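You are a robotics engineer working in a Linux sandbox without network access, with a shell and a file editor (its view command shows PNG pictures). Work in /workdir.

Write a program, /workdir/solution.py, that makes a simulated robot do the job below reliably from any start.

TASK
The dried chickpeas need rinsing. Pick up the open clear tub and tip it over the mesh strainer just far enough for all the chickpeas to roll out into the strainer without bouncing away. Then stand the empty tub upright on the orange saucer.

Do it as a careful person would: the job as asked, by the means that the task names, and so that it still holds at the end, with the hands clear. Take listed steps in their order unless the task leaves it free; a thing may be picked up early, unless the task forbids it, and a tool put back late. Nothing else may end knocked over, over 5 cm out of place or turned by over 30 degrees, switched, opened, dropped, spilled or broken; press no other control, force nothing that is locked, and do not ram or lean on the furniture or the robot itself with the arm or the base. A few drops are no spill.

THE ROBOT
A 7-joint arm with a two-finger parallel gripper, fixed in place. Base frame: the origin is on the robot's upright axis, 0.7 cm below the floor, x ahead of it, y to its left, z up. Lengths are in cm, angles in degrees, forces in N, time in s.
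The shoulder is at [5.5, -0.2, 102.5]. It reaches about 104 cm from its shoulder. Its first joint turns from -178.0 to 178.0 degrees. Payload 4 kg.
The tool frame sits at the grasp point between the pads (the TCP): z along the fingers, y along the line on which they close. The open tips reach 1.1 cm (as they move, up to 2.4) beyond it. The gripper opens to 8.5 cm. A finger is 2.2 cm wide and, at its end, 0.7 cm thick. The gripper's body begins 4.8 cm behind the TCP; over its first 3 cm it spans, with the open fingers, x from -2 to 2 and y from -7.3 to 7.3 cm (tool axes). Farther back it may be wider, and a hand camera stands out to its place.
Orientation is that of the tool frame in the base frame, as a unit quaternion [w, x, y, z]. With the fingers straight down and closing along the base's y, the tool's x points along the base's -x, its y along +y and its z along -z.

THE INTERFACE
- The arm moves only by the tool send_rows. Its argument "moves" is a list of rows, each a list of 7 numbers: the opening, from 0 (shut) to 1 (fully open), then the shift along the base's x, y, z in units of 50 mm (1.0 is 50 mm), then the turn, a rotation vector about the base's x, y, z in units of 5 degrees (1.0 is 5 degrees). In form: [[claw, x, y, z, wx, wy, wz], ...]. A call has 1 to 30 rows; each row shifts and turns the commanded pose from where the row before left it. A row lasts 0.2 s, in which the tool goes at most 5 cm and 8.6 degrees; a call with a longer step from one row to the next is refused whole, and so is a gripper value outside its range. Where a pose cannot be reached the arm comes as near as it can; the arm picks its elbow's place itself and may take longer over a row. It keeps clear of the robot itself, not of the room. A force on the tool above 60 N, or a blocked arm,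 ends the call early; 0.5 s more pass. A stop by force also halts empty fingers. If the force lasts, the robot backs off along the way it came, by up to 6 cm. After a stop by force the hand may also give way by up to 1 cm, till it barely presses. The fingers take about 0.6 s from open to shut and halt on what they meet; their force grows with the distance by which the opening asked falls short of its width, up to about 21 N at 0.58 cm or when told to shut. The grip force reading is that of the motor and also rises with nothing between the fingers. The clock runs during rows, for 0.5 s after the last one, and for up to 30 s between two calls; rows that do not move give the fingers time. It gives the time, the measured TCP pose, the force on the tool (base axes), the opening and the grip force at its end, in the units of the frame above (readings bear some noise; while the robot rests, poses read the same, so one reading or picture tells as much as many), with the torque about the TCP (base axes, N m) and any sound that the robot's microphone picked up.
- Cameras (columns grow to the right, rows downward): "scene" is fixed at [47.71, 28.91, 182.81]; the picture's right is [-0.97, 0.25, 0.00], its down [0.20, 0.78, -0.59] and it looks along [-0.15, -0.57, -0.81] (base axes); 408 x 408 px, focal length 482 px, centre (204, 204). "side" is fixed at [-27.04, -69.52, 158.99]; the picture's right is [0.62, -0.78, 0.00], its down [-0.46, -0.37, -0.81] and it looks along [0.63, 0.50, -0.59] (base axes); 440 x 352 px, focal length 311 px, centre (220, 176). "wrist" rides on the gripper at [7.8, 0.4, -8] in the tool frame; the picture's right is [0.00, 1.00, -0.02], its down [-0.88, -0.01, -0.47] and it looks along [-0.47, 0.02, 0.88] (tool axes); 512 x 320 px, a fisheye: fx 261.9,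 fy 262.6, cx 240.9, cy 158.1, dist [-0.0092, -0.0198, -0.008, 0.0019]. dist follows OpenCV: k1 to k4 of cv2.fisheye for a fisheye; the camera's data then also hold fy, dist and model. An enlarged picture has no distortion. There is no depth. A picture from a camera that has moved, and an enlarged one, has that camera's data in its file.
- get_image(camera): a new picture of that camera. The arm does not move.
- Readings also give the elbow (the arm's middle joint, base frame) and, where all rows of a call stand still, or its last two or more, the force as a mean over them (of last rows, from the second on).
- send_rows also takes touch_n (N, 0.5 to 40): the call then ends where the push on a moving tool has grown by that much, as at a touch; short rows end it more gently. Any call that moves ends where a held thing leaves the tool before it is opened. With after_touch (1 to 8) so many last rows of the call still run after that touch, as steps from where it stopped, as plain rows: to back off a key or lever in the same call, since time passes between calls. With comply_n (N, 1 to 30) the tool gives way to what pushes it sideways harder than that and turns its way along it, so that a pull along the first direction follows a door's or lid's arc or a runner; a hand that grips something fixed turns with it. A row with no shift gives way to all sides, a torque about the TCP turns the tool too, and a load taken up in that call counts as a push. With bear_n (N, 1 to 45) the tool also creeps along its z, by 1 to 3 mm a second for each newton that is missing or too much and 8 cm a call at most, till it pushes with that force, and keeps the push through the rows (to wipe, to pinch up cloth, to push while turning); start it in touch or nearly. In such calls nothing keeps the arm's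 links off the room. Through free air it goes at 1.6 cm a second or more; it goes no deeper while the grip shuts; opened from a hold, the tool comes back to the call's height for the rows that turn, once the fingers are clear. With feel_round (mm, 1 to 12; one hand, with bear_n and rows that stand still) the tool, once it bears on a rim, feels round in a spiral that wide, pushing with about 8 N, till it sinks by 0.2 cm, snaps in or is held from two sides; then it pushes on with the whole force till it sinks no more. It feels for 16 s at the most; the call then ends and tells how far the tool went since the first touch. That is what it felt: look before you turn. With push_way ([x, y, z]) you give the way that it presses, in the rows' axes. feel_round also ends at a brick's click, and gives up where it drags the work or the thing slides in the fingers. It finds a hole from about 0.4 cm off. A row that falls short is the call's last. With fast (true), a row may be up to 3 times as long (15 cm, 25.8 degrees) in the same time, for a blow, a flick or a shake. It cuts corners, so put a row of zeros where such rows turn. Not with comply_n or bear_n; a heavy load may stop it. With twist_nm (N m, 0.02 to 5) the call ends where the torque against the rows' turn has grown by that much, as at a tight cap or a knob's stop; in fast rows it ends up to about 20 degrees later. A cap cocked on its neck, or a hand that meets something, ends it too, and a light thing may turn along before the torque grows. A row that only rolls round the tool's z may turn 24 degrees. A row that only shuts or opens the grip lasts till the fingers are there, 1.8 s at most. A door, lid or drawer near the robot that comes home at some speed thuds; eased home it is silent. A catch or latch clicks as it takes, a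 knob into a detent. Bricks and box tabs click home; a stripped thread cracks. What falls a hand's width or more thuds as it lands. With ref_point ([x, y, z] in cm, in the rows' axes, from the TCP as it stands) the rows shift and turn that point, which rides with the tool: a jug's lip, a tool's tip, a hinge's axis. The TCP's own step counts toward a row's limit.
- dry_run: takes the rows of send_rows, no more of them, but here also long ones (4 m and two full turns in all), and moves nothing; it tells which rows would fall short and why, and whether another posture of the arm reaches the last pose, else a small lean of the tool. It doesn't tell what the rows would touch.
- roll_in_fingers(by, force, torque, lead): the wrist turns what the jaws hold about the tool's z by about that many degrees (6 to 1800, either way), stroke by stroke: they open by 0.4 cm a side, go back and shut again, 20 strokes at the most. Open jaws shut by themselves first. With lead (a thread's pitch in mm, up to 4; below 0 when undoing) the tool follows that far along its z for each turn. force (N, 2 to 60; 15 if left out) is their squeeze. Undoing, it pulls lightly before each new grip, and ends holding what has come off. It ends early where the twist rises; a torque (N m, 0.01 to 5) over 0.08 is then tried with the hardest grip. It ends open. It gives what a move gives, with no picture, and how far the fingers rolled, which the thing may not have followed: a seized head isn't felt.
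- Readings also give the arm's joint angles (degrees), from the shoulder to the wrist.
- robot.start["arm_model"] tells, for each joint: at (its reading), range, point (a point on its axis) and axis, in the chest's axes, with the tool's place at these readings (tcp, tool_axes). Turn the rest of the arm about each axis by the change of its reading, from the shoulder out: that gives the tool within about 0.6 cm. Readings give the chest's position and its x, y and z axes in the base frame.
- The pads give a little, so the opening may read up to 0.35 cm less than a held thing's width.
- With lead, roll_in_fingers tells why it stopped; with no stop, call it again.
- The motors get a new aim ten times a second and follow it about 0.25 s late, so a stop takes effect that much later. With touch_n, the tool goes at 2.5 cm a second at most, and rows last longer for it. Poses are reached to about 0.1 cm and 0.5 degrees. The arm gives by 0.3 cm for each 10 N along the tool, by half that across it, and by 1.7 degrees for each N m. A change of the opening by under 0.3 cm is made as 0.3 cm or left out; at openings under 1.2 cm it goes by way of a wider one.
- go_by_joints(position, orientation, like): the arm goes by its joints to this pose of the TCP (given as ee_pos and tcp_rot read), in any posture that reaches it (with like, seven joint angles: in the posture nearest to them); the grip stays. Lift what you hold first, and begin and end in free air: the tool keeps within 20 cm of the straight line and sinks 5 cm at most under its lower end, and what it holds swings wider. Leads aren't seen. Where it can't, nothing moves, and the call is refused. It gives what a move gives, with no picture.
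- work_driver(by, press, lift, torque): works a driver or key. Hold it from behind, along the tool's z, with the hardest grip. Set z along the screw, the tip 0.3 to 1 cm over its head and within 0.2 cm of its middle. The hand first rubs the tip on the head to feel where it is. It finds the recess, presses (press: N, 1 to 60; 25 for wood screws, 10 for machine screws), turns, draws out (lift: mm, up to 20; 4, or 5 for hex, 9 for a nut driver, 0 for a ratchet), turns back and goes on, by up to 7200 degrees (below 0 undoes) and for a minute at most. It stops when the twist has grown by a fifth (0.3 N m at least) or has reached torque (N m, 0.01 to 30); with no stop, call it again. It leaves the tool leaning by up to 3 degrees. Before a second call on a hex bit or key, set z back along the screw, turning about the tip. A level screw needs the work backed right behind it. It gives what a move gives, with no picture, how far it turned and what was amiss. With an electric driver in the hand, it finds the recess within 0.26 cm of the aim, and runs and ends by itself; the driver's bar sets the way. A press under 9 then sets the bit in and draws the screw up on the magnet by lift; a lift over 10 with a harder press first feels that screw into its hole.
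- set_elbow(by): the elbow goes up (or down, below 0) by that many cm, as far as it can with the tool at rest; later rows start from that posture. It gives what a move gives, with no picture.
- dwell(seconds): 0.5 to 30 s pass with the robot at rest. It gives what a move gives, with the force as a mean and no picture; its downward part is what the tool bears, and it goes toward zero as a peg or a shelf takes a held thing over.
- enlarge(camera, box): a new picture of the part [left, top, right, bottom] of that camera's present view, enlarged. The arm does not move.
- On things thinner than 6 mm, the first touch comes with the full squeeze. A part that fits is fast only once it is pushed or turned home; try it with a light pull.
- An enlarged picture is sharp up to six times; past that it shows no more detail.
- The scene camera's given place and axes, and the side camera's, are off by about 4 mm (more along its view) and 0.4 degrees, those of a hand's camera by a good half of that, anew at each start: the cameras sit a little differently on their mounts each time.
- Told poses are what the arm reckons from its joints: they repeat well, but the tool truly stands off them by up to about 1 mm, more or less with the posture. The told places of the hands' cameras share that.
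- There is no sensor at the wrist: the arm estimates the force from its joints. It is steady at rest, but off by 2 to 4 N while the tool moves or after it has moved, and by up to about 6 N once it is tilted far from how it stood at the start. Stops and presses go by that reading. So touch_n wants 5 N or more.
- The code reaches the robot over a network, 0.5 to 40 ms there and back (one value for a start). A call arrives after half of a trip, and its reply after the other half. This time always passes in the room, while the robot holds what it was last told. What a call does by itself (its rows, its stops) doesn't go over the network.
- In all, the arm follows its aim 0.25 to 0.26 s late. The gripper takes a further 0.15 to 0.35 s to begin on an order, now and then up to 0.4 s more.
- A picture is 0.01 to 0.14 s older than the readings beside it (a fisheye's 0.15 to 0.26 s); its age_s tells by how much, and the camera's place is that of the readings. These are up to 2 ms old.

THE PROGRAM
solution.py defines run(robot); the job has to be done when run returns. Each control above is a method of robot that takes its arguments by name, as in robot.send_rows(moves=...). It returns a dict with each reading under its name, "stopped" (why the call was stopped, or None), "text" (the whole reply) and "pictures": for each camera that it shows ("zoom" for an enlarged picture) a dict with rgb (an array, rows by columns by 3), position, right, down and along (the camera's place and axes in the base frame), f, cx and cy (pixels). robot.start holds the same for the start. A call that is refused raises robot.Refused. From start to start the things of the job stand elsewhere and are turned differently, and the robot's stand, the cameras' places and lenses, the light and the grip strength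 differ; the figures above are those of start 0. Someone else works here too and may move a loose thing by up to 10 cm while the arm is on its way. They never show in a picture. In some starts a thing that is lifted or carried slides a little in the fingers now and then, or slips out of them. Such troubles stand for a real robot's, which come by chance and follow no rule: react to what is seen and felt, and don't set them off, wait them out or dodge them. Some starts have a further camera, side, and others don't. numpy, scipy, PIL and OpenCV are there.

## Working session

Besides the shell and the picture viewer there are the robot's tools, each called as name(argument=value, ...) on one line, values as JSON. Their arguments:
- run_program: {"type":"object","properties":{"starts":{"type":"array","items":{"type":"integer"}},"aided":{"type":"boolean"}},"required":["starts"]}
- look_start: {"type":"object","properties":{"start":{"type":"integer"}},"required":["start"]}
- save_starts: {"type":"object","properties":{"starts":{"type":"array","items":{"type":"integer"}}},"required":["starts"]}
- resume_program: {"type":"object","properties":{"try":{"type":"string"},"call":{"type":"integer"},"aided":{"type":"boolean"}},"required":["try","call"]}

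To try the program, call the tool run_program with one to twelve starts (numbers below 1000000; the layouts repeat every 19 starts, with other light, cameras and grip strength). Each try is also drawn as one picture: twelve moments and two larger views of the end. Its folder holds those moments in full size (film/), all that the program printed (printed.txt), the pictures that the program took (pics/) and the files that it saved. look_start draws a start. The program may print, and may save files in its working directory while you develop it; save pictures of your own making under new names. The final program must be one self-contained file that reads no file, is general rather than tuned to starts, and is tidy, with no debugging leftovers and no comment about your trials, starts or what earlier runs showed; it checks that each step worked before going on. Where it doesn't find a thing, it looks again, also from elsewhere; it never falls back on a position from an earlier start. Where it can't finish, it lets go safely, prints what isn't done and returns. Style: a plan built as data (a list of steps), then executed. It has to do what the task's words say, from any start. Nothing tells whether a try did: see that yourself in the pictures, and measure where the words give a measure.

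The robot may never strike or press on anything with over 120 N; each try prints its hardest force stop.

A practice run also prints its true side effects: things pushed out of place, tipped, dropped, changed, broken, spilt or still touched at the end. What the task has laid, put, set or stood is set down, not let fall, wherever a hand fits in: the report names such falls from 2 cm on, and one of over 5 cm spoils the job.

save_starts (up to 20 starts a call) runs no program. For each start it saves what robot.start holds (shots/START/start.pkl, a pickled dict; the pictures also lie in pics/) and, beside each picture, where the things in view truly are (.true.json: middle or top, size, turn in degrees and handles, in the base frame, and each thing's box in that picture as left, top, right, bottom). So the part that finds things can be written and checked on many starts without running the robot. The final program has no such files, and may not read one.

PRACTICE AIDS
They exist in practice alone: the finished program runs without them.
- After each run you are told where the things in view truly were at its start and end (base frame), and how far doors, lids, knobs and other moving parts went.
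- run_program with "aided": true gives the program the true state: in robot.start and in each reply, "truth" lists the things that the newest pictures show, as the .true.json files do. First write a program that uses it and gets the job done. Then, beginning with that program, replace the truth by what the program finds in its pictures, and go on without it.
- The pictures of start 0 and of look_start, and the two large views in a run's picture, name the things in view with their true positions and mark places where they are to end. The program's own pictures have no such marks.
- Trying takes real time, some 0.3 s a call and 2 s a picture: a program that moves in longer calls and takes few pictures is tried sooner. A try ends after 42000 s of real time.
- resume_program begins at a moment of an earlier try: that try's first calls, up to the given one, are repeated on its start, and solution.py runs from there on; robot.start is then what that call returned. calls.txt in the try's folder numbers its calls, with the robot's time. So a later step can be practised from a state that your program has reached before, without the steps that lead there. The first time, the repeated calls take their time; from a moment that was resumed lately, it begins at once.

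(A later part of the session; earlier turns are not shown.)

View /workdir/dev/m.png

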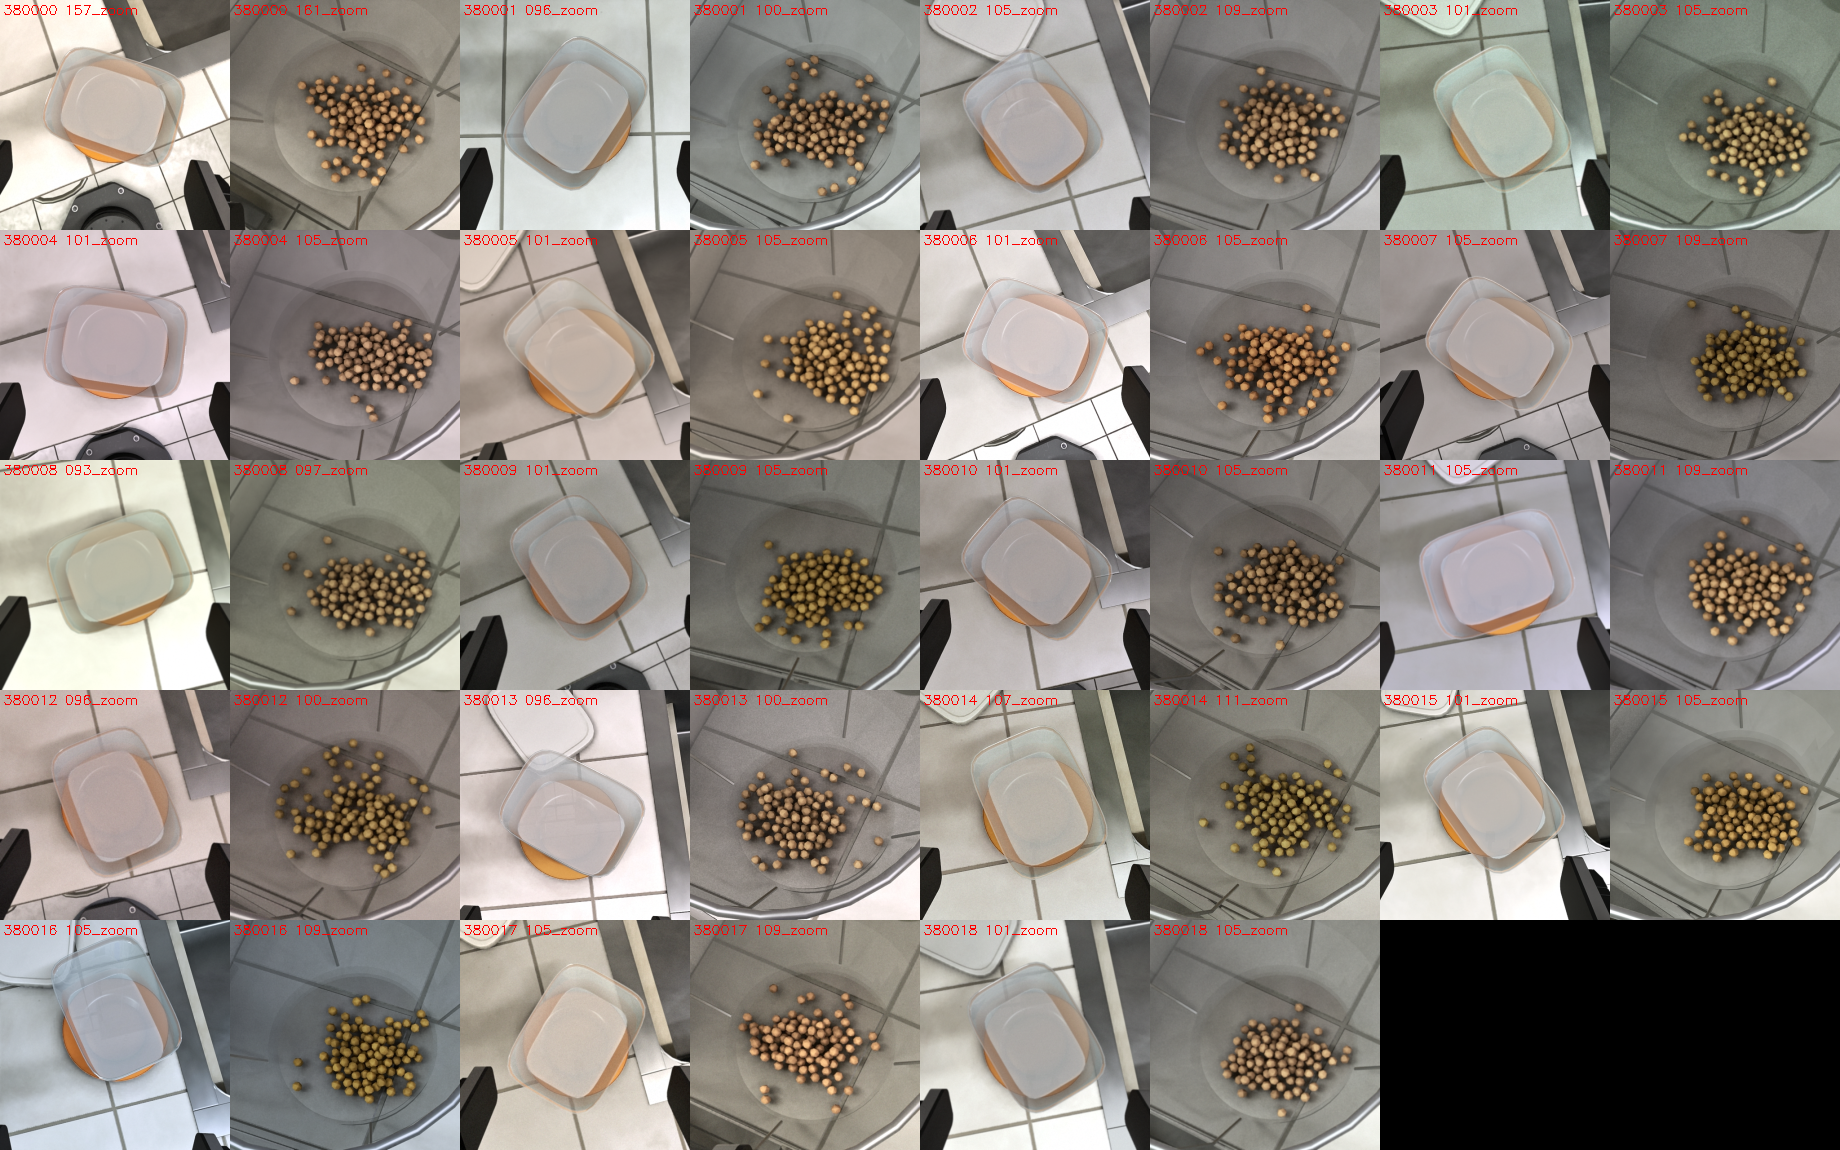

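View /workdir/dev/m2.png

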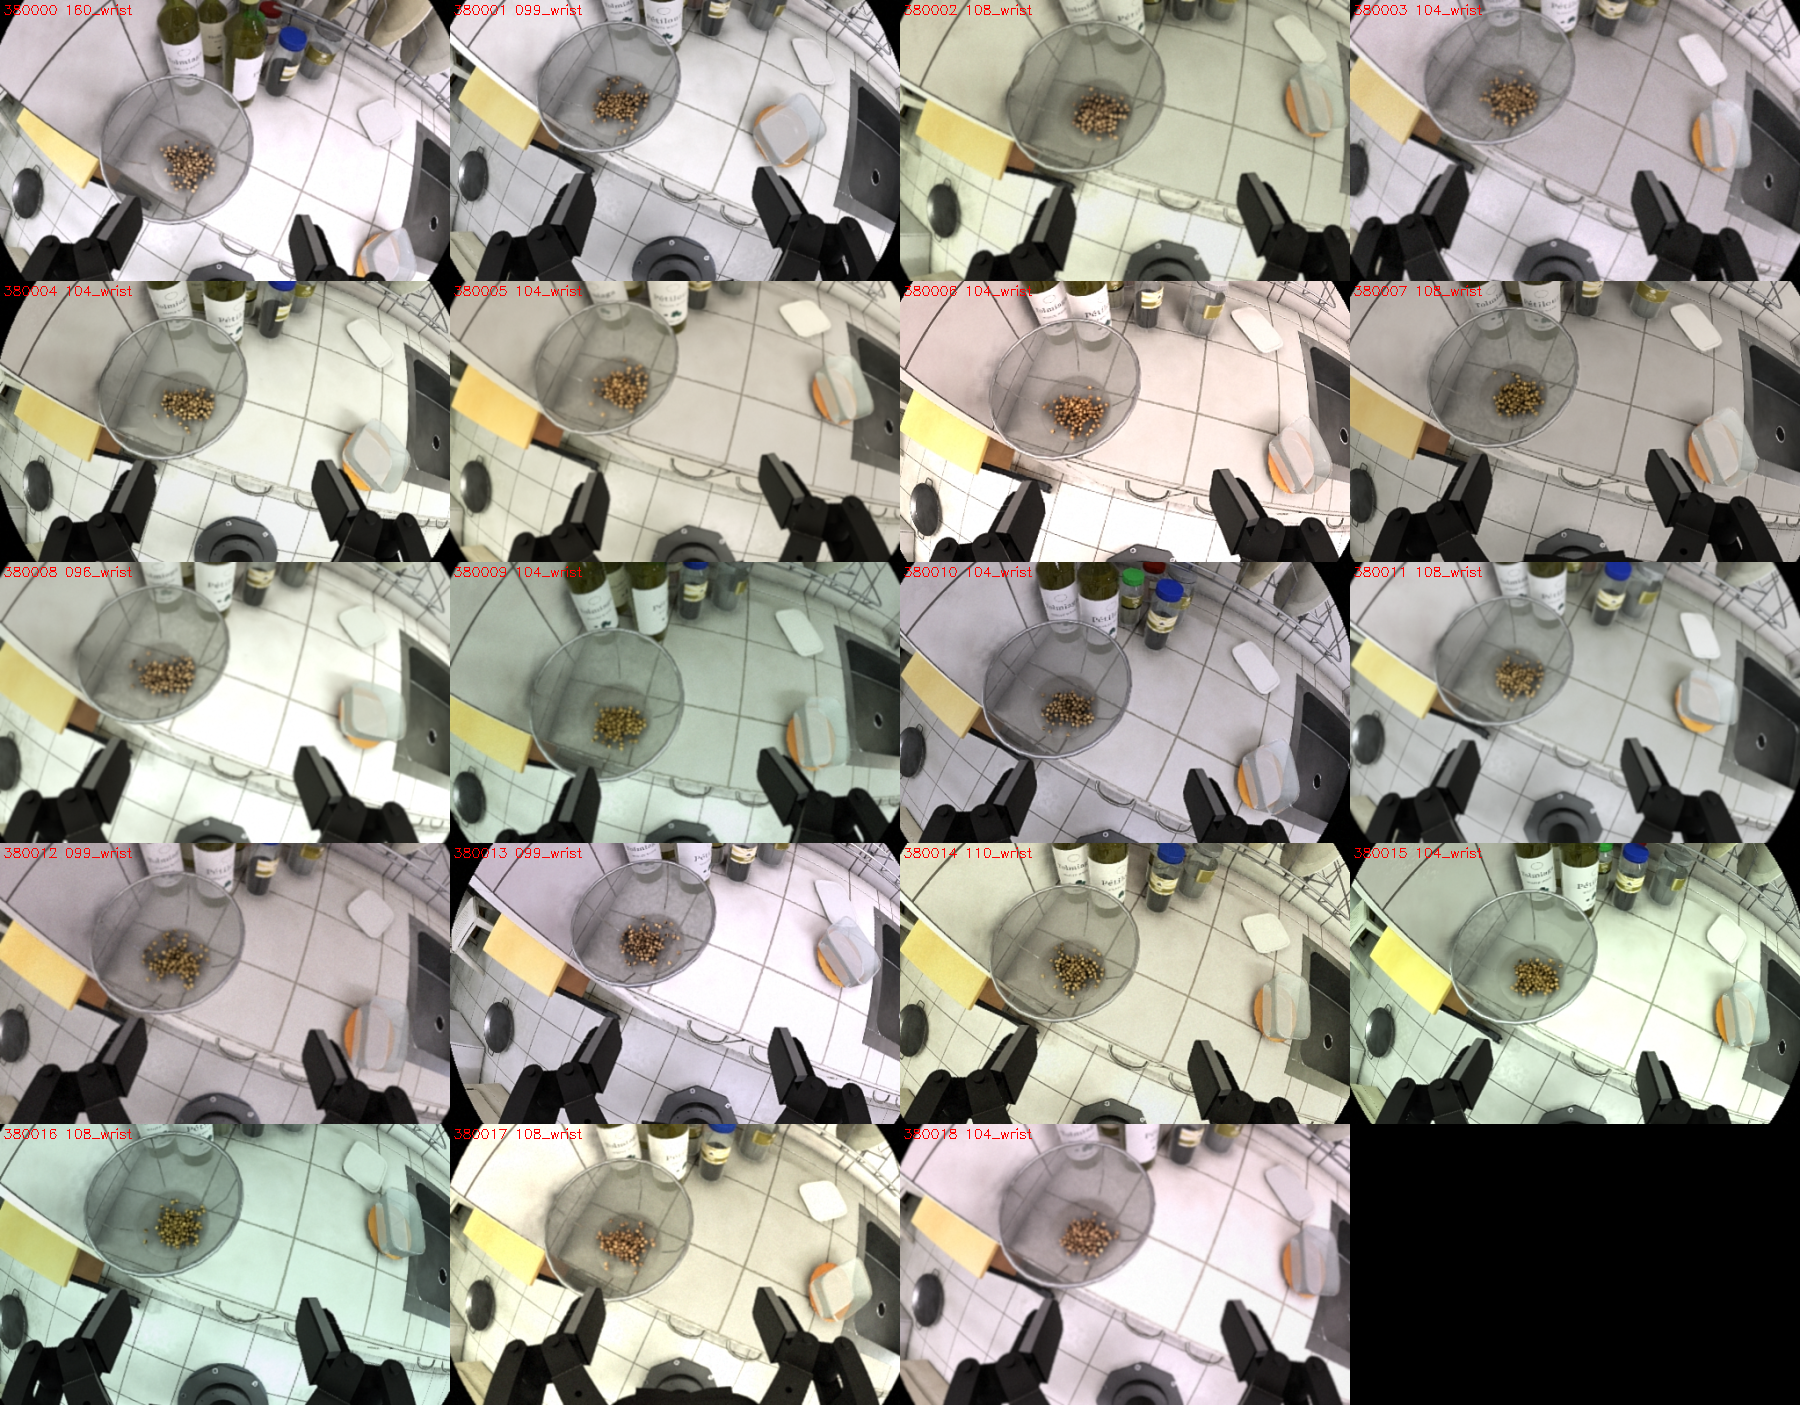

